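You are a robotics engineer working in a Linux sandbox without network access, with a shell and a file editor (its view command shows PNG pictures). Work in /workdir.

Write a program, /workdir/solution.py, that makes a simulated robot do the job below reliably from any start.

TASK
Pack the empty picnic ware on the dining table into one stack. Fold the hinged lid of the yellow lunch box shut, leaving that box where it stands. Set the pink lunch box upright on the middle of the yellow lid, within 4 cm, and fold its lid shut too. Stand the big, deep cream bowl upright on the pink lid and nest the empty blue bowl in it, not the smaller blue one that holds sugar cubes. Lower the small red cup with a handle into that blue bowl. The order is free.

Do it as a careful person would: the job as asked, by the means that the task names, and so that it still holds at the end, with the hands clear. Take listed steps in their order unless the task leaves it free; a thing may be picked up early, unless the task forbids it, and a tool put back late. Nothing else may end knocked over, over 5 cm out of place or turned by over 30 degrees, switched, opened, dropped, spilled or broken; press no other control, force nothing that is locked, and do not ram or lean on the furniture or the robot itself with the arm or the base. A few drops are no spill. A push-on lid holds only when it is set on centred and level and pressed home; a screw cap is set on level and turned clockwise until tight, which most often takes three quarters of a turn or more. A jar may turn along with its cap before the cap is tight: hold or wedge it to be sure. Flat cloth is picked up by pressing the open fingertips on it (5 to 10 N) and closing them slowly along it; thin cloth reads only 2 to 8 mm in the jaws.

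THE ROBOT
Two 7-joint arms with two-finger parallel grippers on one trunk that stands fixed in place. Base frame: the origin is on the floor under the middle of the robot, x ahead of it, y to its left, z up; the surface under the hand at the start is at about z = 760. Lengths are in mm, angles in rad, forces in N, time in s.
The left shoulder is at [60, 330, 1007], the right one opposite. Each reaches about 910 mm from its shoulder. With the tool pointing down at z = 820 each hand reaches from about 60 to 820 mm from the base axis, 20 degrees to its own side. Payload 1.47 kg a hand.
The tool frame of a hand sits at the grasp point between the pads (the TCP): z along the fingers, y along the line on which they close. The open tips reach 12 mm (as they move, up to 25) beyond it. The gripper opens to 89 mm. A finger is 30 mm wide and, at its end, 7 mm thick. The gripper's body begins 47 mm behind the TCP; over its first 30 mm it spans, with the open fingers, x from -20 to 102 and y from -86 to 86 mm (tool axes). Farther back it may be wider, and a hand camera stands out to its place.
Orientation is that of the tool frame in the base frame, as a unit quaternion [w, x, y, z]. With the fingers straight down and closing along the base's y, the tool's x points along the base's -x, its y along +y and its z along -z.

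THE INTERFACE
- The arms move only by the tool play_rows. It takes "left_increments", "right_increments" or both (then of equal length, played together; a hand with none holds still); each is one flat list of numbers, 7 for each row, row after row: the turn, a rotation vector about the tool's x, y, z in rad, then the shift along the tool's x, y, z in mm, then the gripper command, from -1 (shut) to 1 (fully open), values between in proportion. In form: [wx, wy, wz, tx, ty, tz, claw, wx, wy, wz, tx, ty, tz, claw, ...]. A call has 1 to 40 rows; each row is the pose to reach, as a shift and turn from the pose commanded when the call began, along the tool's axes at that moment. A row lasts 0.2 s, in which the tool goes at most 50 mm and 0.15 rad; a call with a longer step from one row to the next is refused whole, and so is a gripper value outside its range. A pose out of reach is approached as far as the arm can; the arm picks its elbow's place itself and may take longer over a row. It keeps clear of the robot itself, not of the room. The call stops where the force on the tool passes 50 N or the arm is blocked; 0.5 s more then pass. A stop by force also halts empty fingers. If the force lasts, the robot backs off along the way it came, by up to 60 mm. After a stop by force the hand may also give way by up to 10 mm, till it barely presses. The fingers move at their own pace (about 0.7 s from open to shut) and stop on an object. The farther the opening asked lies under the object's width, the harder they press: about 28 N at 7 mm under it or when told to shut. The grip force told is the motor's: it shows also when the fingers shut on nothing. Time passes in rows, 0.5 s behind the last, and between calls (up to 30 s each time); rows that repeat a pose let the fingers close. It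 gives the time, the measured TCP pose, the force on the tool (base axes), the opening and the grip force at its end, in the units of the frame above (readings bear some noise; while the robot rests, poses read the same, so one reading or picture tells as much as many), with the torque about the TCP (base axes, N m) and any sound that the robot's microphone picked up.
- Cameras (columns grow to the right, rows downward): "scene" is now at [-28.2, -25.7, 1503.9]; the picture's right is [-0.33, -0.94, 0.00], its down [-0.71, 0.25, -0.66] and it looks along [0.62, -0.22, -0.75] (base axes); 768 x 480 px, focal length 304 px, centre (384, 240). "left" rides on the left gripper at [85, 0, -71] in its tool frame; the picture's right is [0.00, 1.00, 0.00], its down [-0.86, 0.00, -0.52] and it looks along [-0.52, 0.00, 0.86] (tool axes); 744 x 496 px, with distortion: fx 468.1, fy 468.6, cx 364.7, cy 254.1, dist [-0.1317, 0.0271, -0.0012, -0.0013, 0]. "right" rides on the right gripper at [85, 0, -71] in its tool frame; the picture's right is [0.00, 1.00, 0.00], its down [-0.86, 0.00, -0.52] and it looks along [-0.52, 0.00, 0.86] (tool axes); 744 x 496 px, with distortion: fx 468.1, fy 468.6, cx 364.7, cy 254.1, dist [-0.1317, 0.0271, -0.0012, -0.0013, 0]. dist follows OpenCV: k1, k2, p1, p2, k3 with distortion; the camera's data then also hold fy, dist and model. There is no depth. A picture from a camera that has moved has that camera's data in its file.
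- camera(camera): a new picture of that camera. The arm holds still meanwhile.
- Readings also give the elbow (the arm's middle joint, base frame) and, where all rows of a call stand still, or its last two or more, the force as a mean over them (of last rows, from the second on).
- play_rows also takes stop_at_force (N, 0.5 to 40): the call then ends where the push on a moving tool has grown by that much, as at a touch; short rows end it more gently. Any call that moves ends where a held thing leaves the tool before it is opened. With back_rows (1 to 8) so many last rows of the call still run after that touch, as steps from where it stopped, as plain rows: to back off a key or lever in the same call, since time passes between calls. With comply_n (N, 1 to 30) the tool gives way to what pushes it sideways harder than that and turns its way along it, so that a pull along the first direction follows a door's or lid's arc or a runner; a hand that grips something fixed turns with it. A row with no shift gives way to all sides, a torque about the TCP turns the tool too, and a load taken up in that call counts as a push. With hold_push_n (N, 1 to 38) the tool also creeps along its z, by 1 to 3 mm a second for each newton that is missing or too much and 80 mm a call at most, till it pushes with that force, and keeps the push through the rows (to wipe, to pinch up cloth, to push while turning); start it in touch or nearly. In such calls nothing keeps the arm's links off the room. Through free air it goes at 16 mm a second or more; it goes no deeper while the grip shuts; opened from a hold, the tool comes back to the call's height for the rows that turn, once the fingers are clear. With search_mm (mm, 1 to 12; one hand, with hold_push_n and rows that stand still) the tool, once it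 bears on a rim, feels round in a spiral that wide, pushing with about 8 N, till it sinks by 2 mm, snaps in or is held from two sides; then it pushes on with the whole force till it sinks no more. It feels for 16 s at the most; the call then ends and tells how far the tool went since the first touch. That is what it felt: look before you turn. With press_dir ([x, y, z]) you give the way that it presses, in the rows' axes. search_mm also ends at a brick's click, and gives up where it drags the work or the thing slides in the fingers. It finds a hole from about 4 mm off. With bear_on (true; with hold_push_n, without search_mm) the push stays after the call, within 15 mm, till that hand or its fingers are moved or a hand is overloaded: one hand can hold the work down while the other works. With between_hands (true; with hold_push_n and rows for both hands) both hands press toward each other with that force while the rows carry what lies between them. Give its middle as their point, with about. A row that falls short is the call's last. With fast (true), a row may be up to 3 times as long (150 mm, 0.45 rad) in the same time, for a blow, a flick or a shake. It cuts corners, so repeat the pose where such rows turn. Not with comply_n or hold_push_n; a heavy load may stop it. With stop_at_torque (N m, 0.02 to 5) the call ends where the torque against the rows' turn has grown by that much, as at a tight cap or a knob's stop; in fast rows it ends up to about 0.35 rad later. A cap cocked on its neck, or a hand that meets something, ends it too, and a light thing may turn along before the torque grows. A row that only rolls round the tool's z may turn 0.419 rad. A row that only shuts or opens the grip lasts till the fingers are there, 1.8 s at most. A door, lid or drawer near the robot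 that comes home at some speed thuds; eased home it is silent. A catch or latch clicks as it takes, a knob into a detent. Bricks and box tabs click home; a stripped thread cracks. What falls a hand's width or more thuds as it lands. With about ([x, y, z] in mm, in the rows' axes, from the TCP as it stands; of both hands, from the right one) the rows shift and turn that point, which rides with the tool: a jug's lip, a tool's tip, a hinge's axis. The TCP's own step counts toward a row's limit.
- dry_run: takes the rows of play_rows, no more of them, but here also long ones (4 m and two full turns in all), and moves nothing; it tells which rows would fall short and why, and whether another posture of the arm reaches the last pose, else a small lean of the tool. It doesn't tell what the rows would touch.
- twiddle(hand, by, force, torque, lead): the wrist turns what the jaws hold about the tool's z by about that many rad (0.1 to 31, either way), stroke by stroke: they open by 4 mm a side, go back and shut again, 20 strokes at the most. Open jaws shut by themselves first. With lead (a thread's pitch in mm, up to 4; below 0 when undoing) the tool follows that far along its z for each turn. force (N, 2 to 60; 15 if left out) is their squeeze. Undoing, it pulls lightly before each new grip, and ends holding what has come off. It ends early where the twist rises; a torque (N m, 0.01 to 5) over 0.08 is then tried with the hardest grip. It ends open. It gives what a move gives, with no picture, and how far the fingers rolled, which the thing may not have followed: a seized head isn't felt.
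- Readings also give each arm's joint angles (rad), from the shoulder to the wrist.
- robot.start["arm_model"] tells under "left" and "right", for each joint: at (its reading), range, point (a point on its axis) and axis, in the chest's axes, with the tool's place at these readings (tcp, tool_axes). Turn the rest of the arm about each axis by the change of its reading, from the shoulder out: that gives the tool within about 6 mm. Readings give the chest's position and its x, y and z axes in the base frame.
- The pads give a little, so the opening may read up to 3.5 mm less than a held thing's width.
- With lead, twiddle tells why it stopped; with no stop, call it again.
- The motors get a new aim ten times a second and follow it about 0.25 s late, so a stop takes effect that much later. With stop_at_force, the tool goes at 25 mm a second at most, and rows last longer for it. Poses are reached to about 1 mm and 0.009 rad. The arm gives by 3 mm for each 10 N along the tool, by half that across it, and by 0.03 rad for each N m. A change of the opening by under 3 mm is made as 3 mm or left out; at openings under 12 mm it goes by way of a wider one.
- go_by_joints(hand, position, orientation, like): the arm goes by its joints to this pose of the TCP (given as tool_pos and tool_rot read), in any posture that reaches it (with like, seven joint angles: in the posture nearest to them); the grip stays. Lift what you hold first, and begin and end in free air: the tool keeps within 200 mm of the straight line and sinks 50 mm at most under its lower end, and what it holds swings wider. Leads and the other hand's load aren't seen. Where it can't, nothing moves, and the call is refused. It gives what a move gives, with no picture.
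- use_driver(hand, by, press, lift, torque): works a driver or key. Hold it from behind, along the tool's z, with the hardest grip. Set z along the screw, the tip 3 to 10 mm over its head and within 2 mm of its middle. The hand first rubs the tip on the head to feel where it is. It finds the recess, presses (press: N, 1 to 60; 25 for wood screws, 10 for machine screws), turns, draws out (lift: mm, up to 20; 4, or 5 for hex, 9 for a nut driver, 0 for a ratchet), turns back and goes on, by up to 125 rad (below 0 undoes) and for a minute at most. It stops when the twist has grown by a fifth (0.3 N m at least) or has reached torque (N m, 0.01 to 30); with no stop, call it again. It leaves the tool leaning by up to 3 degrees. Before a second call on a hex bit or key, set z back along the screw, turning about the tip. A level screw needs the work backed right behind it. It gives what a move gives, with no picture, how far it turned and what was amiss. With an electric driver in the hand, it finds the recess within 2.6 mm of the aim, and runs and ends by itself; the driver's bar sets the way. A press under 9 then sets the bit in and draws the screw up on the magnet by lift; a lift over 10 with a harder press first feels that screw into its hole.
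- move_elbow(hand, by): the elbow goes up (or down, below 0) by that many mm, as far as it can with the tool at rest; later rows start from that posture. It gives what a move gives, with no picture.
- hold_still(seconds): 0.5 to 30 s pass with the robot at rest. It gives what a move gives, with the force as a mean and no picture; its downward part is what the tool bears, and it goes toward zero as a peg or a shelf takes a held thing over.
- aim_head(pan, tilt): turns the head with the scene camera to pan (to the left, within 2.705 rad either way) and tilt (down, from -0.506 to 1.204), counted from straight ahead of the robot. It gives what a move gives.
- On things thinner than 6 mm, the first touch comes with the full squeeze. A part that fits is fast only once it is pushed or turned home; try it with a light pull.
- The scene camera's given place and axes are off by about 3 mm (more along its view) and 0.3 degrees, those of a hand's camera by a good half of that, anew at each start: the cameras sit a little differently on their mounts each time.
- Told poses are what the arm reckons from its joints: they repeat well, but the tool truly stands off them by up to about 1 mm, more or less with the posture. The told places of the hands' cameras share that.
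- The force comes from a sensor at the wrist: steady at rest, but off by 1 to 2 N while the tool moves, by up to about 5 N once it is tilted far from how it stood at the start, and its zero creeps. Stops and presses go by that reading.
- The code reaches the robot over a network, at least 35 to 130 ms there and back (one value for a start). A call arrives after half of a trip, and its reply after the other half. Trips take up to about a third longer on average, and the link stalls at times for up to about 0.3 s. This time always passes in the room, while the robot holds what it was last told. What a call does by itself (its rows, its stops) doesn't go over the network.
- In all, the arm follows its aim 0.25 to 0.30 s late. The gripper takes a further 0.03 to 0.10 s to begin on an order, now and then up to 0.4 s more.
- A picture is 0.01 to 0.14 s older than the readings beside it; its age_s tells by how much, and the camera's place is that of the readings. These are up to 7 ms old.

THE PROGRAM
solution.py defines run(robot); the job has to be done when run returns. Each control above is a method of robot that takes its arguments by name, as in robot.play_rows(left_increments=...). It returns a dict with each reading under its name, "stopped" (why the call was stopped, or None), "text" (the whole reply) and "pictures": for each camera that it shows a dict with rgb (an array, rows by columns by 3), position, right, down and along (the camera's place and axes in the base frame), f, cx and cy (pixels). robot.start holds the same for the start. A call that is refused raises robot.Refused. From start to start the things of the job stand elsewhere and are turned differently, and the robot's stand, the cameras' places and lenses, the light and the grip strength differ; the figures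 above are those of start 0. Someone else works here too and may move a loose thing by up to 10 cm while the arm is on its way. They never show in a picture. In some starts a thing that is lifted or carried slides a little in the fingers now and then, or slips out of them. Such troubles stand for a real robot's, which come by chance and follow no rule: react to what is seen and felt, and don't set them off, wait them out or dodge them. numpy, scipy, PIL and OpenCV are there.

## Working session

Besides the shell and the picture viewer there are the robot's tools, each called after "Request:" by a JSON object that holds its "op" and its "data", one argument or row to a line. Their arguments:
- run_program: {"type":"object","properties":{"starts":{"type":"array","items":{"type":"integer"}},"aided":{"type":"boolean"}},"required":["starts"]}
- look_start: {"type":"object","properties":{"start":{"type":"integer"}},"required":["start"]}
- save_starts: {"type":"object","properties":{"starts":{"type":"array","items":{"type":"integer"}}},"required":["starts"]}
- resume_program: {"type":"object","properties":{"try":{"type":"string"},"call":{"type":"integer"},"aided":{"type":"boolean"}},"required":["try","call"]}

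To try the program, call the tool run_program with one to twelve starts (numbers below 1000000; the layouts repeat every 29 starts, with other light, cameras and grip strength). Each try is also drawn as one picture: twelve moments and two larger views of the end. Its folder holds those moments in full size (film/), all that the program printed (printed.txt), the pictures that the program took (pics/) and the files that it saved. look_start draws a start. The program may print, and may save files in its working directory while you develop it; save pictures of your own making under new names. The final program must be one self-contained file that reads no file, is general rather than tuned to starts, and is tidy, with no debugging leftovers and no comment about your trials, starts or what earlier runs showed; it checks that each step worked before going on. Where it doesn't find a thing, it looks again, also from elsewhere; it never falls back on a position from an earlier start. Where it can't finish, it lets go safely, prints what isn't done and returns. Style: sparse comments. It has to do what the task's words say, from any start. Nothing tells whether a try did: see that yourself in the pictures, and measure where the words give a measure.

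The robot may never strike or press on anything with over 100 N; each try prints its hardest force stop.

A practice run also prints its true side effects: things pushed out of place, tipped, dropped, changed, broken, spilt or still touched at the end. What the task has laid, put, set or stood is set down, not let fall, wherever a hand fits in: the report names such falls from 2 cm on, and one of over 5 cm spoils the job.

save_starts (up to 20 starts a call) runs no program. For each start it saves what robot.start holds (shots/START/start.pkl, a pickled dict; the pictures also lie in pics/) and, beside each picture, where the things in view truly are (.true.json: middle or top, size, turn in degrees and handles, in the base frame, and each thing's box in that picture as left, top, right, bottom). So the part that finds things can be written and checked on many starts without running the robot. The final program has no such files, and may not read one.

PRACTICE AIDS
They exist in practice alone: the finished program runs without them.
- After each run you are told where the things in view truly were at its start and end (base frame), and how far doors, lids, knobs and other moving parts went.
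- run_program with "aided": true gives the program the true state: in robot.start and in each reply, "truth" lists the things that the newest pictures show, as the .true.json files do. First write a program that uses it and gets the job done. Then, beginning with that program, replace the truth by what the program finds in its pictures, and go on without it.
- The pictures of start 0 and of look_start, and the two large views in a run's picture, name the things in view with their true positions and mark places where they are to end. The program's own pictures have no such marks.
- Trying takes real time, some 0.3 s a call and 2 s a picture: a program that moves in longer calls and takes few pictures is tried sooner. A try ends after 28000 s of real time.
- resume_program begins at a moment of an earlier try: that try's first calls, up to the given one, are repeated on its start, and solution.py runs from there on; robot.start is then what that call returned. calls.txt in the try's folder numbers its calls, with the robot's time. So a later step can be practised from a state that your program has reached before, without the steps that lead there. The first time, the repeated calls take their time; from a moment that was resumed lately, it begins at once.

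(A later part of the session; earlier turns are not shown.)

```bash
cd /workdir && cat src/10_shapes.py src/30_motion.py
```

```text
"""Packs the picnic ware into one stack. Lengths in mm, angles in rad, poses as 4x4 matrices."""
from contextlib import suppress
from copy import copy
from dataclasses import dataclass, replace
from functools import lru_cache
from itertools import product

import cv2
import numpy as np
from scipy.spatial import ConvexHull
from scipy.spatial.transform import Rotation

X, Y, Z = np.eye(3)
FLAT = np.array([1.0, 1.0, 0.0])
TABLE = 760.0
rad = np.radians


# ---------------------------------------------------------------- geometry

def unit(v):
    return v / np.linalg.norm(v)


def rot(vector):
    return Rotation.from_rotvec(vector).as_matrix()


def rotvec(matrix):
    return Rotation.from_matrix(matrix).as_rotvec()


def heading(angle):
    return np.array([np.cos(angle), np.sin(angle), 0.0])


def azimuth(v):
    return np.arctan2(v[1], v[0])


def pose(position=(0, 0, 0), axes=np.eye(3)):
    T = np.eye(4)
    T[:3, :3], T[:3, 3] = axes, position
    return T


def apply(T, points):
    return points @ T[:3, :3].T + T[:3, 3]


def shifted(T, by):
    return pose(T[:3, 3] + by, T[:3, :3])


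def backed(T, by):
    return shifted(T, -by * T[:3, 2])


def turn_about(point, vector):
    R = rot(vector)
    return pose(point - R @ point, R)


def axes_from(z, y):
    z = unit(z)
    y = unit(y - z * (y @ z))
    return np.column_stack([np.cross(y, z), y, z])


def apart(a, b):
    return np.linalg.norm((a - b) * FLAT)


def circle(radius, z, n=28):
    t = np.linspace(0, 2 * np.pi, n, endpoint=False)
    return np.column_stack([radius * np.cos(t), radius * np.sin(t), np.full(n, z)])


def oblong(half_x, half_y, corner, z):
    t = np.concatenate([np.linspace(0, np.pi / 2, 5) + k * np.pi / 2 for k in range(4)])
    sx, sy = np.repeat([1, -1, -1, 1], 5), np.repeat([1, 1, -1, -1], 5)
    return np.column_stack([sx * (half_x - corner) + corner * np.cos(t),
                            sy * (half_y - corner) + corner * np.sin(t), np.full(20, z)])


def block(xs, ys, zs, step=None):
    axes = [np.linspace(lo, hi, 2 + int(abs(hi - lo) / step) if step else 2) for lo, hi in (xs, ys, zs)]
    return np.stack(np.meshgrid(*axes), -1).reshape(-1, 3)


# ---------------------------------------------------------------- the ware

@dataclass(eq=False)
class Part:
    """A convex piece in its thing's frame. A mouth is the flat opening of a vessel."""
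    paint: str
    points: np.ndarray
    kind: str = "body"

    def __post_init__(self):
        self.planes = None if self.kind == "mouth" else np.unique(ConvexHull(self.points).equations.round(3), axis=0)


# A box's x points from its hinge to its catch; the cup's x points to its handle.
BOXES = ("yellow", "pink")
BOX_RIM, BOX_TOP, BOX_HALF_LENGTH = 43.0, 74.0, 105.0
HINGE = np.array([-71.0, 0.0, 44.0])
LID_OPEN = rad(105)
CUP_RADIUS, CUP_HEIGHT = 28.5, 55.0
CUP_LEAN = rad(17)  # propped on its handle
CUP_LYING = [rot(rad(81) * Y) @ rot(side * rad(70) * Z) for side in (-1, 1)]  # on its side, mouth toward x
BOWLS = {"cream": dict(radius=85.0, height=70.0, flare=rad(16), floor=5.0, profile=[(71, 21), (51, 0)]),
         "blue": dict(radius=74.0, height=59.5, flare=rad(20), floor=5.0, profile=[(59, 18), (43, 0)])}


def box_parts(paint):
    body = [oblong(69, BOX_HALF_LENGTH, 22, BOX_RIM), oblong(63, 99, 20, 1)]
    lid = [oblong(69, BOX_HALF_LENGTH, 22, 44), oblong(65, 101, 21, 68), oblong(58, 94, 18, BOX_TOP - 1)]
    return [Part(paint, np.vstack(body)), Part(paint, np.vstack(lid), "lid")]


def bowl_parts(paint):
    bowl = BOWLS[paint]
    rim = circle(bowl["radius"], bowl["height"])
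    return [Part(paint, np.vstack([rim] + [circle(r, z) for r, z in bowl["profile"]]), "shell"),
            Part(paint, rim, "mouth")]


def cup_parts():
    bead = 4.3 * np.vstack([circle(1, 0, 8), [Z, -Z]])
    spine = np.array([[27, 0, 47], [48, 0, 46], [57, 0, 40], [58, 0, 28], [51, 0, 16], [24, 0, 13]])
    handle = [Part("cup", np.vstack([a + bead, b + bead]), "handle") for a, b in zip(spine, spine[1:])]
    body = Part("cup", np.vstack([circle(CUP_RADIUS, CUP_HEIGHT), circle(27, 46), circle(20, 0)]))
    return [body, Part("lining", circle(26, CUP_HEIGHT), "mouth")] + handle


PARTS = {"yellow": box_parts("yellow"), "pink": box_parts("pink"),
         "cream": bowl_parts("cream"), "blue": bowl_parts("blue"), "cup": cup_parts()}


@dataclass(frozen=True, eq=False)
class Thing:
    name: str
    T: np.ndarray
    lid: float = 0.0
    match: float = 0.0

    @property
    def at(self):
        return self.T[:3, 3]

    @property
    def tilt(self):
        return np.arccos(np.clip(self.T[2, 2], -1, 1))

    @property
    def lying(self):
        return self.tilt > rad(50)

    @property
    def upside_down(self):
        return self.tilt > rad(135)

    @property
    def middle(self):
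        return apply(self.T, PARTS[self.name][0].points.mean(0))

    def frame(self, part):
        return self.T @ turn_about(HINGE, -self.lid * Y) if part.kind == "lid" else self.T

    def points(self):
        return np.vstack([apply(self.frame(part), part.points) for part in PARTS[self.name]])

    def distance(self, points, kinds=("body", "lid", "shell", "handle")):
        """How near the nearest of the points comes; below 0 inside."""
        points = points[np.linalg.norm(points - self.at, axis=1) < 280]
        nearest = 100.0
        for part in PARTS[self.name] if len(points) else []:
            local = apply(np.linalg.inv(self.frame(part)), points)
            if part.kind == "shell" and part.kind in kinds:
                bowl = BOWLS[self.name]
                knots = np.array([(bowl["radius"], bowl["height"]), *bowl["profile"], (0, 0)])
                wall = np.linspace(knots[:-1], knots[1:], 12).reshape(-1, 2)
                across = np.hypot(local[:, 0], local[:, 1])
                nearest = min(nearest, np.hypot(across[:, None] - wall[:, 0], local[:, 2:] - wall[:, 1]).min() - 4)
            elif part.kind in kinds:
                nearest = min(nearest, (local @ part.planes[:, :3].T + part.planes[:, 3]).max(1).min())
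        return nearest

    def stands_over(self, other):
        return apart(self.at, other.at) < 60 and self.at[2] > other.at[2]

    def resting_on(self, height):
        return replace(self, T=shifted(self.T, (height - self.points()[:, 2].min()) * Z))


# ---------------------------------------------------------------- the gripper

def tip_reach(gap):
    return np.interp(gap, [0, 20, 40, 58, 75, 89], [24.5, 25.3, 24.3, 21.6, 17.4, 12.0])


def finger_blocks(gap, step=None):
    tip, face = tip_reach(gap), gap / 2
    return [block((-15, 15), (side * face, side * (face + thick)), (tip - back, tip - front), step)
            for side in (-1, 1) for thick, front, back in ((7, 0, 14), (13, 14, 42))]


def linkage_blocks(gap, step=None):
    tip, face, knee = tip_reach(gap), gap / 2, 52 + 0.39 * gap
    return [block((-8, 8), (side * face, side * out), (tip - back, tip - front), step)
            for side in (-1, 1) for out, front, back in ((face + 26, 42, 60), (knee, 60, 100))]


def body_blocks(step=None):
    """Palm, wrist column and camera."""
    return [block((-22, 22), (-50, 50), (-95, -47), step), block((-35, 35), (-50, 50), (-290, -95), step and 2 * step),
            block((76, 108), (-14, 14), (-98, -62), step)]


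# ---------------------------------------------------------------- moving

DOWN = np.diag([-1.0, 1.0, -1.0])
WIDE = 88.8
WRIST_BACK, WRIST_ASIDE = 247.0, 76.0
UPPER_ARM, FOREARM = 297.0, 352.0
REST_JOINTS = [-0.5, -0.48, -0.25, 1.87, 0.23, 1.8, 1.45]


class Trouble(Exception):
    """A step went otherwise than planned."""


class Hand:
    def __init__(self, rig, name):
        self.rig, self.name = rig, name
        self.side = 1 if name == "left" else -1
        self.shoulder = np.array([60.0, 330.0 * self.side, 1007.0])
        self.opening = self.gap
        self.mishaps = []
        self.tare()
        outward, lean = heading(rad(122) * self.side), rad(21)
        fingers = -Z * np.cos(lean) - outward * np.sin(lean)
        self.rest = pose([310, 500 * self.side, 1190], axes_from(fingers, np.cross(fingers, outward)))

    def reading(self, key):
        return self.rig.state[f"{self.name}_{key}"]

    @property
    def T(self):
        return pose(self.reading("tool_pos"), Rotation.from_quat(np.roll(self.reading("tool_rot"), -1)).as_matrix())

    @property
    def gap(self):
        return self.reading("finger_gap")

    @property
    def burden(self):
        return self.unladen - self.reading("ft_force")[2]

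    def tare(self):
        self.unladen = self.reading("ft_force")[2]

    def wrist(self, T):
        back = apply(T, -WRIST_BACK * Z)
        home = self.shoulder - back
        return back + WRIST_ASIDE * unit(home - T[:3, 2] * (home @ T[:3, 2]))

    def elbow(self, wrist):
        """Where the elbow is likely to be, erring low."""
        stretch, home = np.linalg.norm(self.shoulder - wrist), unit(self.shoulder - wrist)
        bend = 0.8 * np.arccos(min((FOREARM ** 2 + stretch ** 2 - UPPER_ARM ** 2) / (2 * FOREARM * stretch), 1))
        return wrist + FOREARM * (home * np.cos(bend) + unit(Z - home * home[2]) * np.sin(bend))

    def roll(self, T, last_joint=0.0):
        """The tool's heading, unwrapped to suit the last joint, and how far that joint is from its ends."""
        _, _, z, w = Rotation.from_matrix(T[:3, :3] @ DOWN).as_quat()
        bearing = azimuth(apply(T, -WRIST_BACK * Z) - self.shoulder)
        wound = last_joint + (self.side * (2 * np.arctan2(z, w) - bearing) - last_joint) % (2 * np.pi)
        return bearing + self.side * wound, np.pi - abs(wound - np.pi)

    def hulls(self, for_own_camera):
        """Convex pieces of the arm that may hide things from a camera."""
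        T = self.T
        pieces = finger_blocks(self.gap) + linkage_blocks(self.gap) + ([] if for_own_camera else body_blocks())
        joints = [apply(T, -WRIST_BACK * Z), self.wrist(T), np.array(self.reading("elbow")), self.shoulder]
        ball = 60 * np.vstack([circle(1, 0, 8), circle(0.7, 0.7, 6), circle(0.7, -0.7, 6)])
        links = [] if for_own_camera else [np.vstack([a + ball, b + ball]) for a, b in zip(joints, joints[1:])]
        return [apply(T, corners) for corners in pieces] + links

    def path(self, waypoints, step, turn):
        """Poses from here through the waypoints. Heading and lean are blended apart, so that a load stays level."""
        knots, last_joint = [], self.reading("joint angles")[6]
        for T in (self.T, *waypoints):
            near = not knots or np.abs(T[:3, :3] - self.T[:3, :3]).max() < 0.1
            yaw, _ = self.roll(T, last_joint if near else 0.0)
            knots.append(np.r_[T[:3, 3], yaw, rotvec(rot(-yaw * Z) @ T[:3, :3] @ DOWN)[:2]])
        poses = []
        for a, b in zip(knots, knots[1:]):
            count = int(max(np.linalg.norm(b[:3] - a[:3]) / step, np.linalg.norm(b[3:] - a[3:]) / turn)) + 1
            for k in np.linspace(a, b, count + 1)[1:]:
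                poses.append(pose(k[:3], rot(k[3] * Z) @ rot([k[4], k[5], 0]) @ DOWN))
        return poses

    def rows(self, poses):
        back = np.linalg.inv(self.T)
        claw = np.clip(2 * self.opening / WIDE - 1, -1, 1)
        rows, spin = [], np.array([0.0, 0.0, 0.0, 1.0])
        for step in (back @ T for T in poses):
            quaternion = Rotation.from_matrix(step[:3, :3]).as_quat()
            spin = quaternion if quaternion @ spin > 0 else -quaternion  # turns beyond pi don't wrap
            sine = max(np.linalg.norm(spin[:3]), 1e-9)
            rows += [*(2 * np.arctan2(sine, spin[3]) * spin[:3] / sine), *step[:3, 3], claw]
        return {f"{self.name}_increments": [float(value) for value in rows]}

    def move(self, *waypoints, step=30, turn=0.12, **options):
        """Gives the reason if the move was stopped."""
        poses = self.path(waypoints, step, turn)
        for first in range(0, len(poses), 40):
            reply = self.rig.call("play_rows", **self.rows(poses[first:first + 40]), **options)
            if reply["stopped"] or "leant on" in reply["text"]:
                return reply["stopped"] or "the arm touched something"
        return None

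    def reaches(self, *waypoints):
        poses = self.path(waypoints, 140, 0.4)
        try:
            return "short" not in self.rig.robot.dry_run(**self.rows(poses[:40]))["text"]
        except self.rig.robot.Refused:
            return False

    def unwind(self):
        """At rest, brings an arm that has drifted into an odd posture back to its usual one."""
        if np.abs(np.subtract(self.reading("joint angles"), REST_JOINTS)).max() > 1.5:
            with suppress(Trouble):
                self.rig.call("go_by_joints", hand=self.name, position=self.reading("tool_pos"),
                              orientation=self.reading("tool_rot"), like=REST_JOINTS)

    def grip(self, opening):
        self.opening = opening
        self.rig.call("play_rows", **self.rows([self.T]))


class Rig:
    def __init__(self, robot):
        self.robot, self.state = robot, dict(robot.start)
        self.hands = [Hand(self, "left"), Hand(self, "right")]
        self.gains = {camera: colour_gains(self.view(camera, np.ones(3))) for camera in robot.start["pictures"]}
        self.clicks = 0

    def call(self, control, **arguments):
        try:
            reply = getattr(self.robot, control)(**arguments)
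        except self.robot.Refused as refusal:
            raise Trouble(f"{control} was refused: {refusal}") from refusal
        self.state.update(reply)
        self.clicks += "click" in reply["text"]
        return reply

    def view(self, camera, gains):
        arms = [hull for hand in self.hands for hull in hand.hulls(hand.name == camera)]
        return View(self.state["pictures"][camera], gains, arms)

    def look(self, camera):
        self.call("camera", camera=camera)
        return self.view(camera, self.gains[camera])
```

```bash
cd /workdir && cat src/20_sight.py
```

```text
# ---------------------------------------------------------------- seeing

WOOD = np.array([185.0, 131.0, 79.0])
WARE_PAINTS = ("yellow", "pink", "cream", "blue", "red")


def ramp(value, start, full):
    return np.clip((value - start) / (full - start), 0, 1)


def hue_sat_val(rgb):
    hue, sat, val = cv2.split(cv2.cvtColor(np.float32(rgb) / 255, cv2.COLOR_RGB2HSV))
    return (hue + 90) % 360 - 90, sat, val


def colour_gains(view):
    """White balance of a camera, taken from the commonest colour on the table: its wood."""
    spots, _ = view.project(block((300, 850), (-450, 500), (TABLE, TABLE), 10))
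    pixels = view.read(view.rgb, spots)[view.read(view.open, spots) > 0.99]
    pixels = pixels[(pixels.min(1) > 25) & (pixels[:, 1] > 70) & (pixels.max(1) < 253)]
    casts = np.log(pixels / WOOD)
    casts = casts - casts[:, 1:2]
    cast = np.zeros(3)
    for width in (0.45, 0.3, 0.2, 0.15, 0.15):
        alike = (np.abs(casts - cast) < [width, 1, 1.5 * width]).all(1)
        if alike.sum() > 100:
            cast = np.median(casts[alike], axis=0)
    return np.exp(-np.clip(cast, -0.4, 0.4))


def paints(rgb):
    hue, sat, val = hue_sat_val(rgb)
    lit = ramp(val, 0.16, 0.26)
    golden = ramp(hue, 33.5, 37.5) * ramp(hue, 74, 68) * lit
    deep = ramp(sat - np.interp(hue, [35, 42, 50, 60], [0.72, 0.58, 0.43, 0.27]).astype(np.float32), -0.04, 0.04)
    rosy = ramp(hue, -75, -65) * ramp(hue - 12 * ramp(sat, 0.3, 0.55), 6, -2) * ramp(sat, 0.07, 0.14) * lit
    lit_by_blue = np.maximum(ramp(hue, 250, 262), ramp(hue, -8, -14)) * ramp(sat - val / 2, 0.28, 0.38)
    found = {
        "yellow": golden * deep,
        "cream": golden * (1 - deep) * ramp(sat, 0.06, 0.14),
        "pink": rosy * ramp(sat, 0.74, 0.64),
        "red": ramp(hue, -14, -8) * ramp(hue, 21, 14) * ramp(sat, 0.5, 0.62) * ramp(val, 0.08, 0.16),
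        "blue": ramp(hue, 180, 195) * ramp(hue, 250, 235) * ramp(sat, 0.15, 0.3) * ramp(val, 0.12, 0.24),
        "white": ramp(sat, 0.4, 0.28) * ramp(val, 0.22, 0.32),
        "wood": ramp(hue, 19, 23) * ramp(hue, 37.5, 34.5) * ramp(sat, 0.25, 0.35) * ramp(val, 0.12, 0.2),
    }
    found["red"] = np.maximum(found["red"], lit_by_blue * ramp(val, 0.05, 0.1))
    found["cup"] = np.maximum(found["red"], found["white"])
    found["lining"] = np.maximum(found["white"], 0.65 * (1 - found["red"]))  # it takes on the colour around it
    found["dim"] = ramp(val, 0.26, 0.16)
    found["ware"] = np.max([found[paint] for paint in WARE_PAINTS], axis=0)
    found["vague"] = np.max([found["ware"], ramp(sat, 0.3, 0.2), ramp(val, 0.14, 0.08)], axis=0)
    return found


class View:
    """A picture without distortion, with its colours sorted."""

    def __init__(self, picture, gains, hidden=()):
        self.origin = np.asarray(picture["position"], float)
        self.axes = np.array([picture["right"], picture["down"], picture["along"]], float)
        self.centre = np.array([picture["cx"], picture["cy"]], float)
        self.f = picture["f"]
        rgb = picture["rgb"]
        self.size = rgb.shape[1::-1]
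        self.open = np.ones(rgb.shape[:2], np.float32)
        self.doubt = 0.55 if "dist" in picture else 1.0
        if "dist" in picture:
            lens = np.array([[self.f, 0, self.centre[0]], [0, picture["fy"], self.centre[1]], [0, 0, 1]])
            self.f *= 0.93
            pinhole = np.array([[self.f, 0, self.centre[0]], [0, self.f, self.centre[1]], [0, 0, 1]])
            maps = cv2.initUndistortRectifyMap(lens, np.asarray(picture["dist"], float), None, pinhole,
                                               self.size, cv2.CV_32FC1)
            rgb = cv2.remap(rgb, *maps, cv2.INTER_LINEAR)
            self.open = cv2.erode(cv2.remap(self.open, *maps, cv2.INTER_NEAREST), np.ones((3, 3), np.uint8))
        for corners in hidden:
            self.draw(self.open, corners, 0)
        self.rgb = cv2.GaussianBlur(np.float32(np.minimum(rgb * gains, 255)), (0, 0), 0.7)
        self.paint = paints(self.rgb)

    def project(self, points):
        local = (points - self.origin) @ self.axes.T
        depth = local[..., 2]
        return self.centre + self.f * local[..., :2] / np.maximum(depth, 1)[..., None], depth

    def draw(self, image, points, value):
        pixels, depth = self.project(points)
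        if (depth > 15).sum() > 2:
            cv2.fillConvexPoly(image, cv2.convexHull(np.int32(pixels[depth > 15] * 8)), value, shift=3)

    def past(self, things, around=()):
        """The same view, blind where these things, or the outer walls of the bowls around, stand in the way."""
        view = copy(self)
        view.open = self.open.copy()
        for bowl in around:
            clear = np.ones_like(self.open)
            for value, part in enumerate(PARTS[bowl.name]):
                self.draw(clear, apply(bowl.T, part.points), value)
            view.open *= clear
        for thing in things:
            for part in self.shown_parts(thing):
                self.draw(view.open, apply(thing.frame(part), part.points), 0)
        return view

    def read(self, image, pixels):
        grid = np.float32(np.clip(pixels, -9, 9999))
        values = cv2.remap(image, grid if grid.ndim == 3 else grid[None], None, cv2.INTER_LINEAR)
        return values if grid.ndim == 3 else values[0]

    def evidence(self, paint, points):
        """1 where the points show that paint, -1 on plain background, 0 where they may be hidden."""
        pixels, _ = self.project(points)
        own = self.read(self.paint[paint], pixels)
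        vague = self.read(self.paint["vague"], pixels)
        if paint == "white":
            vague = vague * (1 - self.read(self.paint["red"], pixels))
        return (own - (1 - np.maximum(own, vague))) * self.read(self.open, pixels)

    def shown_parts(self, thing):
        mouths = [part for part in PARTS[thing.name] if part.kind == "mouth"]
        facing = mouths and unit(self.origin - apply(thing.T, mouths[0].points.mean(0))) @ thing.T[:3, 2] > 0.15
        return [part for part in PARTS[thing.name] if part.kind != ("shell" if facing else "mouth")]

    def filling(self, thing):
        """As shares of the thing's silhouette: all that suits it, its main colour, and all that could show."""
        labels = np.zeros(self.open.shape, np.uint8)
        for part in sorted(self.shown_parts(thing), key=lambda part: part.kind == "mouth"):
            self.draw(labels, apply(thing.frame(part), part.points), 1 + (part.paint == "lining"))
        if not labels.any():
            return np.zeros(3)
        band = int(min((50 if thing.name in BOXES else 22) * self.f / max(self.project(thing.at)[1], 1), 90))
        x, y, w, h = cv2.boundingRect(labels)
        box = np.s_[max(y - band, 0):y + h + band, max(x - band, 0):x + w + band]
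        labels, colour = labels[box], self.paint["red" if thing.name == "cup" else thing.name][box]
        own = np.choose(labels, [0, self.paint[thing.name][box], np.sqrt(self.paint["lining"][box])])
        unhidden = np.maximum(own, 1 - np.maximum(self.paint["ware"][box] - colour, self.paint["dim"][box]))
        beside = cv2.distanceTransform(np.uint8(labels == 0), cv2.DIST_L2, 3)
        due = np.where(labels > 0, unhidden, colour * (beside < band) * (beside > band / 8))
        weight = self.open[box] / np.count_nonzero(labels)
        return np.array([(share * weight).sum() for share in (own, colour * (labels > 0), due)])

    def outline(self, thing, spacing):
        """Per part: points of the thing's contour in the room, and their outward normals in the picture."""
        hulls = []
        for part in self.shown_parts(thing):
            points = apply(thing.frame(part), part.points)
            pixels, depth = self.project(points)
            points, pixels = points[depth > 15], pixels[depth > 15]
            if len(points) < 4:
                continue
            order = cv2.convexHull(np.float32(pixels), returnPoints=False).ravel()
            sides = np.roll(pixels[order], -1, 0) - pixels[order]
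            normals = sides[:, ::-1] * [1, -1] / np.maximum(np.linalg.norm(sides, axis=1), 1e-9)[:, None]
            hulls.append((part, points[order], normals, (normals * pixels[order]).sum(1)))
        for part, corners, normals, _ in hulls:
            sides = np.roll(corners, -1, 0) - corners
            run = np.r_[0, np.cumsum(np.linalg.norm(sides, axis=1))]
            marks = np.arange(spacing / 2, run[-1], spacing)
            k = np.searchsorted(run, marks, side="right") - 1
            points = corners[k] + sides[k] * ((marks - run[k]) / np.diff(run)[k])[:, None]
            pixels, _ = self.project(points)
            keep = self.read(self.open, pixels) > 0.99 if len(points) else np.zeros(0, bool)
            if part.paint == "cup" and part.kind == "body" and unit(self.origin - thing.at) @ thing.T[:3, 2] > 0.82:
                keep &= (points - thing.at) @ thing.T[:3, 2] > 44  # from above, the glaze mirrors its ground
            for other, _, other_normals, offsets in hulls:
                if other is not part and other.paint == part.paint:
                    margin = -0.1 if part.kind == other.kind else 1.5
                    keep &= (pixels @ other_normals.T - offsets).max(1) > margin
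            if keep.any():
                yield part, points[keep], normals[k][keep]

    def edges(self, paint, points, normals, reach):
        """Seeks the paint's edge along each normal. Gives its offset (mm), strength, and if the place shows."""
        pixels, depth = self.project(points)
        mm = depth / self.f
        stride = np.maximum(1.0, reach / mm / 18)
        steps = np.arange(-21, 22)
        line = pixels[:, None] + normals[:, None] * (steps * stride[:, None])[..., None]
        own, rgb, clear = (self.read(image, line) for image in (self.paint[paint], self.rgb, self.open))
        inner, outer = (own[:, :-6] + own[:, 1:-5]) / 2, (own[:, 5:-1] + own[:, 6:]) / 2
        contrast = np.linalg.norm(rgb[:, 2:-4] - rgb[:, 4:-2], axis=2)
        offsets = steps[3:-3] * (stride * mm)[:, None]
        span = np.maximum(reach, 3 * mm)[:, None]
        strength = inner * (np.maximum(inner - outer, 0) + 0.25) * np.sqrt(contrast / 40)
        strength *= (np.minimum(clear[:, :-6], clear[:, 6:]) > 0.99) * (np.abs(offsets) <= span)
        best = np.argmax(strength * (1 - 0.4 * (offsets / span) ** 2), axis=1)
        rows = np.arange(len(points))
        around = np.clip(best[:, None] + [-1, 0, 1], 0, offsets.shape[1] - 1)
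        weights = contrast[rows[:, None], around] ** 2 + 1e-6
        offset = (offsets[rows[:, None], around] * weights).sum(1) / weights.sum(1)
        vague = self.read(self.paint["vague"], line[:, 18])
        shows = np.maximum(own[:, 18], 1 - vague) * (np.minimum(clear[:, 18], clear[:, 24]) > 0.99)
        return offset, ramp(strength[rows, best], 0.15, 0.5), shows, depth


# How far a fit may stray from its guess: shift x, y, z, turn x, y, z, and the lid.
LEVEL = np.array([40, 40, 0.05, 1e-4, 1e-4, 0.5, 0.3])
LOOSE = np.array([40, 40, 30, 0.4, 0.4, 0.5, 0.3])
IN_HAND = np.array([3, 3, 20, 0.08, 0.08, 0.05, 0.1])


def fit(guess, views, slack=LEVEL, reach=22):
    """Draws a thing's contour onto the edges in the views, each of which may be a little off sideways."""
    errors = [view.doubt * np.hypot(3, 0.005 * np.linalg.norm(guess.at - view.origin)) for view in views]
    slack = np.r_[slack, np.repeat(errors, 2)]
    thing, moved = guess, np.zeros(len(slack))
    spacing = 4 if guess.name == "cup" else 7

    def as_seen(k):
        return replace(thing, T=shifted(thing.T, moved[7 + 2 * k:9 + 2 * k] @ views[k].axes[:2]))

    for span in (reach, reach, reach * 0.7, reach * 0.5, reach * 0.3, 4, 3, 3):
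        normal, pull = np.diag(1 / slack ** 2), -moved / slack ** 2
        on_edge = showing = total = 0.0
        for k, view in enumerate(views):
            for part, points, normals in view.outline(as_seen(k), spacing):
                offset, strength, shows, depth = view.edges(part.paint, points, normals, span)
                slant = ((view.project(points)[0] - view.centre) * normals).sum(1) / view.f
                outward = normals @ view.axes[:2] - slant[:, None] * view.axes[2]
                J = np.zeros((len(points), len(slack)))
                J[:, :3], J[:, 3:6] = outward, np.cross(points - thing.at, outward)
                if thing.name in BOWLS:
                    J[:, 3:6] -= np.outer(J[:, 3:6] @ thing.T[:3, 2], thing.T[:3, 2])
                if part.kind == "lid" and guess.lid > 0:
                    J[:, 6] = (np.cross(points - apply(thing.T, HINGE), thing.T[:3, 1]) * outward).sum(1)
                J[:, 7 + 2 * k:9 + 2 * k] = normals
                noise = 0.8 + depth / view.f * 1.2
                weight = strength / (1 + (offset / np.maximum(span / 2.5, noise)) ** 2) ** 2 / (4 * noise ** 2)
                normal += (J.T * weight) @ J
                pull += (J.T * weight) @ offset
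                hit = strength * (np.abs(offset) < 1 + 1.3 * noise)
                on_edge += hit.sum()
                showing += np.maximum(shows, hit).sum()
                total += len(points)
        step = np.linalg.solve(normal, pull)
        moved += step
        lid = np.clip(thing.lid + step[6], 0, LID_OPEN + 0.03) if thing.name in BOXES else 0.0
        thing = Thing(thing.name, pose(thing.at + step[:3], rot(step[3:6]) @ thing.T[:3, :3]), lid)
    own, coloured, due = sum(view.filling(as_seen(k)) for k, view in enumerate(views))
    return replace(thing, match=on_edge / max(showing, 0.45 * total, 25) * min(own, 7 * coloured) / max(due, 0.2))


def attitudes(name):
    """The ways in which a thing may rest, each at many turns."""
    if name in BOWLS:
        return [(Thing(name, pose()), [0])]
    turns = np.linspace(0, 2 * np.pi, 24, endpoint=False)
    if name == "cup":
        return [(Thing(name, pose(axes=axes)), turns) for axes in (np.eye(3), *CUP_LYING, rot(np.pi * X))]
    return [(Thing(name, pose(), lid), turns) for lid in (LID_OPEN, 0.0)]


def candidates(name, views, floors):
    """Coarse places where the views show the thing's colours in its shape. A floor is a middle and a radius."""
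    cell, margin = 6.0, 32
    xs, ys = np.arange(0, 1130, cell), np.arange(-780, 830, cell)
    plane = np.stack(np.meshgrid(xs, ys, [0.0], indexing="ij"), -1)[:, :, 0]
    layers = {}

    def votes(paint, spots):
        total = 0.0
        for i, j, k in np.int32(np.round(spots / cell)):
            if (paint, k) not in layers:
                layers[paint, k] = sum(view.evidence(paint, plane + k * cell * Z) for view in views)
            total = total + layers[paint, k][margin + i:i - margin, margin + j:j - margin]
        return total / len(spots)

    def tally(thing):
        groups = {}
        for part in PARTS[name]:
            if part.kind != ("shell" if thing.T[2, 2] > 0.5 else "mouth"):
                middle = part.points.mean(0)
                spots = [middle] if part.kind == "handle" else middle + 0.85 * (part.points[::2] - middle)
                paint = {"cup": "red", "lining": "white"}.get(part.paint, part.paint)
                groups.setdefault((part.kind, paint), []).extend(apply(thing.frame(part), np.array(spots)))
        counts = {kind: votes(paint, np.array(spots)) for (kind, paint), spots in groups.items()}
        handle, counts = counts.pop("handle", 0), np.array(list(counts.values()))
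        return 0.2 * handle + (counts.min(0) if name == "cup" else counts.mean(0))

    for middle, radius in floors:
        if middle[2] > TABLE:
            yield Thing(name, pose(middle))
        on_floor = np.linalg.norm(plane - middle * FLAT, axis=2)[margin:-margin, margin:-margin] < radius
        for shape, turns in attitudes(name):
            turned = [replace(shape, T=pose(axes=rot(turn * Z)) @ shape.T).resting_on(middle[2]) for turn in turns]
            tallies = np.array([tally(thing) for thing in turned]) * on_floor
            for _ in range(3):
                k, i, j = np.unravel_index(np.argmax(tallies), tallies.shape)
                if tallies[k, i, j] > 0.15:
                    yield replace(turned[k], T=shifted(turned[k].T, [xs[i + margin], ys[j + margin], 0]))
                tallies[:, max(i - 7, 0):i + 8, max(j - 7, 0):j + 8] = -9


def look_alikes(thing):
    """Other poses at the same place that a first fit may have missed."""
    if thing.name in BOXES:
        return [replace(thing, T=thing.T @ pose(axes=rot(turn * Z)), lid=lid)
                for turn in (0, np.pi) for lid in (0.0, LID_OPEN)]
    if thing.name in BOWLS:
        return []
    turns = np.arange(8) * np.pi / 4
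    if thing.lying and not thing.upside_down:
        rolled = thing.T @ pose(axes=rot(-np.sign(thing.T[2, 1]) * rad(140) * Z))
        return [replace(thing, T=turn_about(thing.middle, turn * Z) @ T) for T in (thing.T, rolled) for turn in turns]
    turned = [replace(thing, T=thing.T @ pose(axes=rot(turn * Z))) for turn in turns]
    tip = turn_about(CUP_HEIGHT / 2 * Z, np.pi * X) if thing.upside_down else turn_about(20 * X, CUP_LEAN * Y)
    return turned[1:] + [replace(cup, T=cup.T @ tip) for cup in turned]


def ranked(things):
    return sorted(things, key=lambda thing: min(thing.tilt, 0.3) / 5 + 0.05 * thing.lying - thing.match)


def search(name, views, floors):
    first = ranked(fit(guess, views) for guess in candidates(name, views, floors))
    distinct = [thing for k, thing in enumerate(first)
                if all(abs(other.tilt - thing.tilt) > 1 or apart(other.middle, thing.middle) > 30 for other in first[:k])]
    return ranked(first + [fit(guess, views) for thing in distinct[:3] for guess in look_alikes(thing)])
```

```bash
cd /workdir && cat src/40_plan.py src/45_load.py
```

```text
# ---------------------------------------------------------------- planning

STACK = ("yellow", "pink", "cream", "blue", "cup")
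SEAT = {"yellow": BOX_TOP, "pink": BOX_TOP, "cream": 5.0, "blue": 5.0}
HOVER = 110.0
CRUISE = TABLE + 300
CUP_WIDTHS = (46, 63)
LANE = {"pink": 190.0, "cream": 150.0, "blue": 140.0, "cup": 90.0}
UNDERSIDE = 55 * np.vstack([circle(1, 0, 8), circle(0.7, -0.7, 6), [-Z]])
TOO_COSTLY = 400.0


@dataclass(frozen=True, eq=False)
class Grasp:
    """T is the tool's pose in the thing's frame."""
    T: np.ndarray
    opening: float
    release: float
    widths: tuple
    cost: float = 0.0


def wall_grasp(rim, outward, flare, depth, facing, pitch=0.0):
    fingers = -Z * np.cos(flare) - outward * np.sin(flare)
    axes = axes_from(fingers, facing * outward) @ rot(pitch * Y)
    return pose(rim + axes[:, 2] * (depth - 25), axes)


def side_grasp(up, over_handle, pitch, facing):
    """Across a cup that lies or is to lie, with one finger above its handle and both just past its axis."""
    fingers = -Z * np.cos(pitch) - heading(up * (over_handle + np.pi / 2)) * np.sin(pitch)
    T = pose(39 * Z, axes_from(fingers, facing * heading(up * over_handle)))
    return Grasp(backed(T, 22 - (11 - 15 * abs(np.cos(pitch))) / np.sin(pitch)), 72, 70, CUP_WIDTHS)


def end_grasp(up, lean, facing):
    """Between the foot and the rim of a lying cup. It only serves to lay the cup elsewhere."""
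    T = pose(CUP_HEIGHT / 2 * Z, axes_from(-heading(up * (rad(110) + lean)), facing * Z))
    return Grasp(backed(T, 17), 76, 70, CUP_WIDTHS, 15)


def grasps(thing):
    if thing.name == "pink":
        return [Grasp(wall_grasp([along, end * (BOX_HALF_LENGTH - 1), BOX_RIM], end * Y, rad(7), 30, facing, pitch),
                      36, 22, (1, 12), cost + 12 * pitch ** 2)
                for end in (-1, 1) for facing in (-1, 1) for along, cost in ((-24, 0), (-8, 2))
                for pitch in rad([-20, 0, 20])]
    turns = np.linspace(0, 2 * np.pi, 24, endpoint=False)
    if thing.name in BOWLS:
        bowl = BOWLS[thing.name]
        depth, release = (30, 22) if thing.name == "cream" else (21, 16)
        return [Grasp(wall_grasp((bowl["radius"] - 2) * heading(turn) + bowl["height"] * Z, heading(turn),
                                 bowl["flare"], depth, facing), 36, release, (1, 14))
                for turn in turns for facing in (-1, 1)]
    if thing.upside_down:
        return [side_grasp(up, rad(over_handle), rad(pitch), facing) for up in (-1, 1)
                for over_handle in (42, 30, -35, -55, -78) for pitch in (132, 138, 144) for facing in (-1, 1)]
    if thing.lying:
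        up = np.sign(thing.T[2, 1])
        across = [side_grasp(up, rad(over_handle), rad(pitch), facing) for over_handle in (27, 34, 42)
                  for pitch in (30, 38, 45, 52, 65, 81, 95, 110) for facing in (-1, 1)]
        return across + [end_grasp(up, lean, facing) for lean in rad([-35, -18, 0, 18, 35]) for facing in (-1, 1)]
    return [Grasp(backed(pose(39 * Z, axes_from(-Z, heading(turn)) @ rot(pitch * Y)), 8), 80, 70, CUP_WIDTHS,
                  3 * (pitch - 0.4) ** 2)
            for turn in turns for pitch in rad([-30, -15, 0, 15, 30, 38])]


def seat(support):
    """The middle of the place on which the next thing is to stand."""
    return apply(support.T, SEAT[support.name] * Z)


def goals(name, support):
    """Poses in which the thing may stand on its support."""
    if name == "pink":
        turns = azimuth(support.T[:3, 0]) + np.array([0, np.pi])
    else:
        turns = np.linspace(0, 2 * np.pi, 18, endpoint=False)
    room_for_handle = pose(-9 * X if name == "cup" else 0 * X)
    return [pose(seat(support), rot(turn * Z)) @ room_for_handle for turn in turns]


def lowered(name, tool, place):
    """The blue bowl goes into the cream one tilted away from the tool: a finger would jam between the walls."""
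    if name != "blue" or place[2, 3] < TABLE + 30:
        return tool
    outward = unit((tool[:3, 3] - place[:3, 3]) * FLAT)
    return shifted(turn_about(place[:3, 3] - 43 * outward, rad(14) * np.cross(outward, Z)) @ tool, 11 * outward)


@lru_cache
def gripper_points(gap):
    """The fingers, and all that lies behind them."""
    return np.vstack(finger_blocks(gap, 16)), np.vstack(linkage_blocks(gap, 20) + body_blocks(25))


def arm_points(hand, T, gap, fingers=True, forearm=True):
    tips, rest = gripper_points(round(gap))
    wrist = hand.wrist(T)
    links = np.linspace(wrist, hand.elbow(wrist), 6) if forearm else [wrist]
    return np.vstack([apply(T, np.vstack([tips, rest]) if fingers else rest), *(link + UNDERSIDE for link in links)])


def clearance(points, things):
    return min([points[:, 2].min() - TABLE] + [thing.distance(points) for thing in things])


def crowding(room, ample=24.0):
    return (5 * max(1 - room / ample, 0)) ** 2 + TOO_COSTLY * (room < 1)


def strain(hand, T):
    """Grows as a pose nears the limits of the arm."""
    stretch = np.linalg.norm(hand.wrist(T) - hand.shoulder)
    _, spare_roll = hand.roll(T)
    lean = np.arccos(np.clip(-T[2, 2], -1, 1))
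    across = -hand.side * T[1, 3]
    before_trunk = 60 - apply(T, -WRIST_BACK * Z) @ [1, hand.side, 0]
    excess = np.array([(stretch - 560) / 20, (270 - stretch) / 20, (1.1 - spare_roll) / 0.2, (lean - 0.6) / 0.1,
                       (across - 100) / 100, before_trunk / 15])
    impossible = not 190 < stretch < 640 or spare_roll < 0.35 or lean > 1.05
    return (np.maximum(excess, 0) ** 2).sum() + TOO_COSTLY * impossible + 2 * (stretch / 600) ** 2


def seen_free(points, views):
    """1 for each point behind which some view shows bare table or ware."""
    free = 0.0
    for view in views:
        pixels, _ = view.project(points)
        known = np.maximum(view.read(view.paint["wood"], pixels), view.read(view.paint["ware"], pixels))
        free = np.maximum(free, known * view.read(view.open, pixels))
    return free


def blindness(points, thing, views):
    """Grows as low parts of the arm come where other things may stand, most so off the lane from robot to thing."""
    low = points[points[:, 2] < TABLE + 280]
    doubt = 1 - seen_free(low, views)
    lane = np.linspace(0.4, 1, 12)[:, None] * thing.middle[:2]
    astray = np.linalg.norm(low[:, None, :2] - lane, axis=2).min(1) - LANE[thing.name]
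    too_thin_to_see = ramp(np.hypot(low[:, 0], low[:, 1]), 550, 700) / 2
    risk = np.maximum(doubt, too_thin_to_see) * np.maximum(astray, 0)
    return 15 * doubt.sum() / len(points) + (risk.max() / 12) ** 2


def bare_spots(thing, others, views):
    """Places on the table before the robot that have room for the thing."""
    radius = 160 if thing.name in BOXES else 110
    disc = np.vstack([circle(radius * share, 0, 16) for share in (0.3, 0.65, 1)])
    spots = [spot for spot in np.unique(block((390, 600), (-320, 400), (TABLE, TABLE), 50), axis=0)
             if seen_free(spot + disc, views).mean() > 0.92 and clearance(spot + disc + 40 * Z, others) > 25]
    return sorted(spots, key=lambda spot: apart(spot, np.array([430, 100, 0])))


def upright_places(thing, spots):
    spots = [spot for spot in spots if thing.lying or apart(spot, thing.at) > 80]
    return [pose(spot, rot(turn * Z)) for spot in spots[:3] for turn in np.arange(8) * np.pi / 4]


def misgiving(hand, poses):
    """Grows with each time that this hand has failed at a pose like one of these."""
    return 25 * sum(any(np.linalg.norm(T[:3, 3] - failed[:3, 3]) < 40 and np.abs(T - failed)[:3, :3].max() < 0.35
                        for T in poses) for failed in hand.mishaps)


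def pick_cost(hand, thing, grasp, others, views):
    T = thing.T @ grasp.T
    cost = grasp.cost + strain(hand, T) + strain(hand, backed(T, HOVER)) / 2
    if cost < TOO_COSTLY:
        tips = np.vstack([apply(T, gripper_points(round(gap))[0]) for gap in (grasp.opening, grasp.widths[1] - 6)])
        own = min(thing.distance(tips, ("lid", "handle")), thing.distance(arm_points(hand, T, grasp.opening, False)))
        way_in = [backed(T, back) for back in (0, HOVER / 2, HOVER)]
        whole, front = (np.vstack([arm_points(hand, T, grasp.opening, forearm=forearm) for T in way_in])
                        for forearm in (True, False))
        cost += crowding(own, 12) + crowding(clearance(whole, others))
        cost += blindness(front, thing, views) + misgiving(hand, way_in)
    return cost


def lying_places(hands, cup, spots, others, views):
    """Poses of a lying cup from which a hand can best stand it up. One that is upside down may sink and roll there."""
    for up in (-1, 1) if cup.upside_down else [np.sign(cup.T[2, 1])]:
        righting = [(hand, side_grasp(up, rad(34), rad(45), facing)) for hand in hands for facing in (-1, 1)]
        laid = [replace(cup, T=pose(spot, rot(turn * Z) @ CUP_LYING[int(up > 0)])).resting_on(TABLE)
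                for spot in spots[:16] for turn in np.pi + np.linspace(-1.2, 1.2, 5) * (1.5 if cup.upside_down else 1)]
        laid.sort(key=lambda cup: min(pick_cost(hand, cup, grasp, others, views) for hand, grasp in righting))
        if cup.upside_down:
            sink = CUP_LYING[int(up > 0)].T @ (rad(14) * Y)
            laid = [replace(lying, T=lying.T @ pose(axes=rot(sink) @ rot(up * roll * Z))).resting_on(TABLE)
                    for lying in laid[:30] for roll in rad([0, 75])]
        yield from (lying.T for lying in (laid if cup.upside_down else laid[:10]))


def put_cost(hand, name, grasp, goal, others):
    T = lowered(name, goal @ grasp.T, goal)
    cost = strain(hand, T) + strain(hand, shifted(T, 90 * Z)) / 2
    if cost < TOO_COSTLY:
        cost += crowding(clearance(arm_points(hand, T, grasp.release, name != "blue"), others), 14)
    return cost


def transfers(hand, thing, ways, others, views):
    """The plans that suit a hand best, each as cost, hand, grasp, place and support."""
    picks = [(pick_cost(hand, thing, grasp, others, views), grasp) for grasp in grasps(thing)]
    picks.sort(key=lambda pick: pick[0])
    for places, support, detour in ways:
        plans = []
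        for cost, grasp in picks:
            if cost > TOO_COSTLY or len(plans) > 16:
                break
            start, _ = hand.roll(thing.T @ grasp.T)
            costs = [put_cost(hand, thing.name, grasp, place, others) + (hand.roll(place @ grasp.T)[0] - start) ** 2 / 4
                     for place in places]
            if costs and min(costs) < TOO_COSTLY:
                plans.append((cost + min(costs) + detour, hand, grasp, places[np.argmin(costs)], support))
        yield from sorted(plans, key=lambda plan: plan[0])[:5]


def raised(T, height, slope):
    """A pose higher up and, for far places, nearer to the robot, where the view has shown free air."""
    rise = max(height - T[2, 3], 0)
    out = T[:3, 3] * FLAT
    return shifted(T, rise * Z - unit(out) * np.clip(np.linalg.norm(out) - 500, 0, slope * rise))


def best_route(hand, target, things, load=None):
    """Waypoints to the target, no higher than needed. The load is given in the tool's frame."""
    start = hand.T
    carried = load.points() if load else np.zeros((0, 3))
    carried = np.vstack([carried, (carried + np.roll(carried, 1, 0)) / 2])

    def room(T):
        return clearance(np.vstack([arm_points(hand, T, max(hand.gap, hand.opening)), apply(T, carried)]), things)

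    lowest = TABLE + 100 + start[2, 3] - apply(start, carried)[:, 2].min() if load else CRUISE
    wanted = min(20, room(start) - 2, room(target) - 2)
    best, least = None, np.inf
    for height in max(lowest, min(start[2, 3], target[2, 3]), target[2, 3] * bool(load)) + np.arange(0, 200, 30):
        for slope in (0.8, 0.4, 0.0):
            route = [raised(start, height, slope), raised(target, height, slope), target]
            cost = (height - lowest) / 60 + 4 * (0.8 - slope)
            if cost < least:
                poses = hand.path(route, 22, 0.2)
                tightest = min(map(room, poses))
                cost += 3 * max(wanted - tightest, 0) + max(strain(hand, T) for T in poses) / 5
                if cost < least and tightest > min(wanted - 6, 8):
                    best, least = route, cost
    if not best:
        hand.mishaps.append(target)
        raise Trouble(f"the {hand.name} hand has no free way")
    return best


def lid_sweep(box, aside, facing):
    """Poses of shut fingers that push the lid over, from behind it to above its catch."""
    axes = box.T[:3, :3] @ axes_from(-Z, facing * Y)
    spots = [HINGE + rot(-angle * Y) @ [115, aside, 30] - 15 * X for angle in np.arange(box.lid + 0.21, 0.38, -0.1)]
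    spots.append([48, 0, BOX_TOP + 22])
    return [pose(apply(box.T, spot + tip_reach(0) * Z), axes) for spot in np.array(spots)]


def best_sweep(hands, box, others):
    options = []
    for hand in hands:
        for aside in (0, -45, 45):
            for facing in (-1, 1):
                poses = lid_sweep(box, aside, facing)
                room = min(clearance(arm_points(hand, T, 0), others) for T in poses[::3] + poses[-1:])
                cost = max(strain(hand, T) for T in poses) + crowding(room) + abs(aside) / 30 + (facing > 0)
                options.append((cost + misgiving(hand, [backed(poses[0], 70)]), hand, aside, facing))
    return min(options, key=lambda option: option[0])[1:]


def pushes(hands, box, goal, others):
    """Ways for shut fingers to push a box toward the goal, each as cost, hand and three poses: above, before, after."""
    error = apply(np.linalg.inv(box.T), goal)
    k = np.argmax(np.abs(error[:2]))
    inward, along = np.sign(error[k]) * box.T[:3, k], box.T[:3, 1 - k]
    wall = box.at + 22 * Z - (BOX_HALF_LENGTH if k else -HINGE[0]) * inward
    for lean, sideways, turn in product(rad([8, 20, 32]), rad([0, -25, 25]), rad([0, 90, 180, 270])):
        fingers = inward * np.tan(lean) + along * np.tan(sideways) - Z
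        T = backed(pose(wall, axes_from(fingers, inward) @ rot(turn * Z)), tip_reach(0))
        touch = shifted(T, -((apply(T, gripper_points(0)[0]) - wall) @ inward).max() * inward)
        before = shifted(touch, -15 * inward)
        above = shifted(before, 40 * Z - 300 * sideways * along) if sideways else backed(before, 60)
        poses = above, before, shifted(touch, abs(error[k]) * inward)
        for hand in hands:
            room = min(clearance(arm_points(hand, T, 0), others) for T in (*np.linspace(above, before, 4), touch))
            cost = crowding(room) + crowding(box.distance(arm_points(hand, touch, 0, fingers=False)), 12)
            cost += max(strain(hand, T) for T in poses) + misgiving(hand, poses) + abs(sideways)
            if cost < TOO_COSTLY:
                yield cost, hand, *poses

# ---------------------------------------------------------------- a thing in a hand

class Load:
    def __init__(self, hand, thing, grasp):
        self.hand, self.grasp, self.name = hand, grasp, thing.name
        self.in_tool = replace(thing, T=np.linalg.inv(grasp.T))
        self.in_sight = True

    @property
    def in_room(self):
        return replace(self.in_tool, T=self.hand.T @ self.in_tool.T)

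    @property
    def gone(self):
        return self.hand.gap < self.grasp.widths[0]

    @property
    def loose(self):
        tool = np.linalg.inv(self.in_tool.T)
        slide = np.linalg.norm(tool[:3, 3] - self.grasp.T[:3, 3])
        if self.name in BOWLS:
            slide = tool[2, 3] - self.grasp.T[2, 3]
        turn = np.linalg.norm(tool[2, :3] - self.grasp.T[2, :3])
        return not self.in_sight or slide > 12 or turn > rad(20 if self.name == "cup" else 10)

    def slid_poses(self):
        """Where the thing may be once it has slid along the fingers and sagged about their tips."""
        now, T = self.in_room, self.hand.T
        tips = apply(T, 20 * Z)
        sag = unit(np.cross(Z, now.middle - tips))
        return [replace(now, T=turn_about(tips, rad(angle) * sag) @ shifted(now.T, slide * T[:3, 2]))
                for slide in (0, 12, 24) for angle in (0, 12, 24)]

    def look(self):
        """Finds how the thing sits in the fingers. Gives the views, blind where it hangs."""
        views = [self.hand.rig.look(camera) for camera in (self.hand.name, "scene")]
        found = fit(self.in_room, views, IN_HAND, 12)
        if found.match < 0.75:
            rivals = [fit(guess, views, IN_HAND, 16) for guess in self.slid_poses()]
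            if found.match < 0.45:
                rivals.append(fit(self.in_room, views, LOOSE, 25))
            rival = max(rivals, key=lambda thing: thing.match)
            found = rival if rival.match > found.match + 0.08 else found
        self.in_sight = found.match > 0.4
        if self.in_sight:
            self.in_tool = replace(found, T=np.linalg.inv(self.hand.T) @ found.T)
        return [view.past([self.in_room]) for view in views]

    def seated(self, place):
        """The tool's pose at which the thing stands in this place."""
        if self.name in BOWLS:
            planned = place @ self.grasp.T @ self.in_tool.T
            place = pose(place[:3, 3], axes_from(place[:3, 2], planned[:3, 1]))
        return lowered(self.name, place @ np.linalg.inv(self.in_tool.T), place)
```

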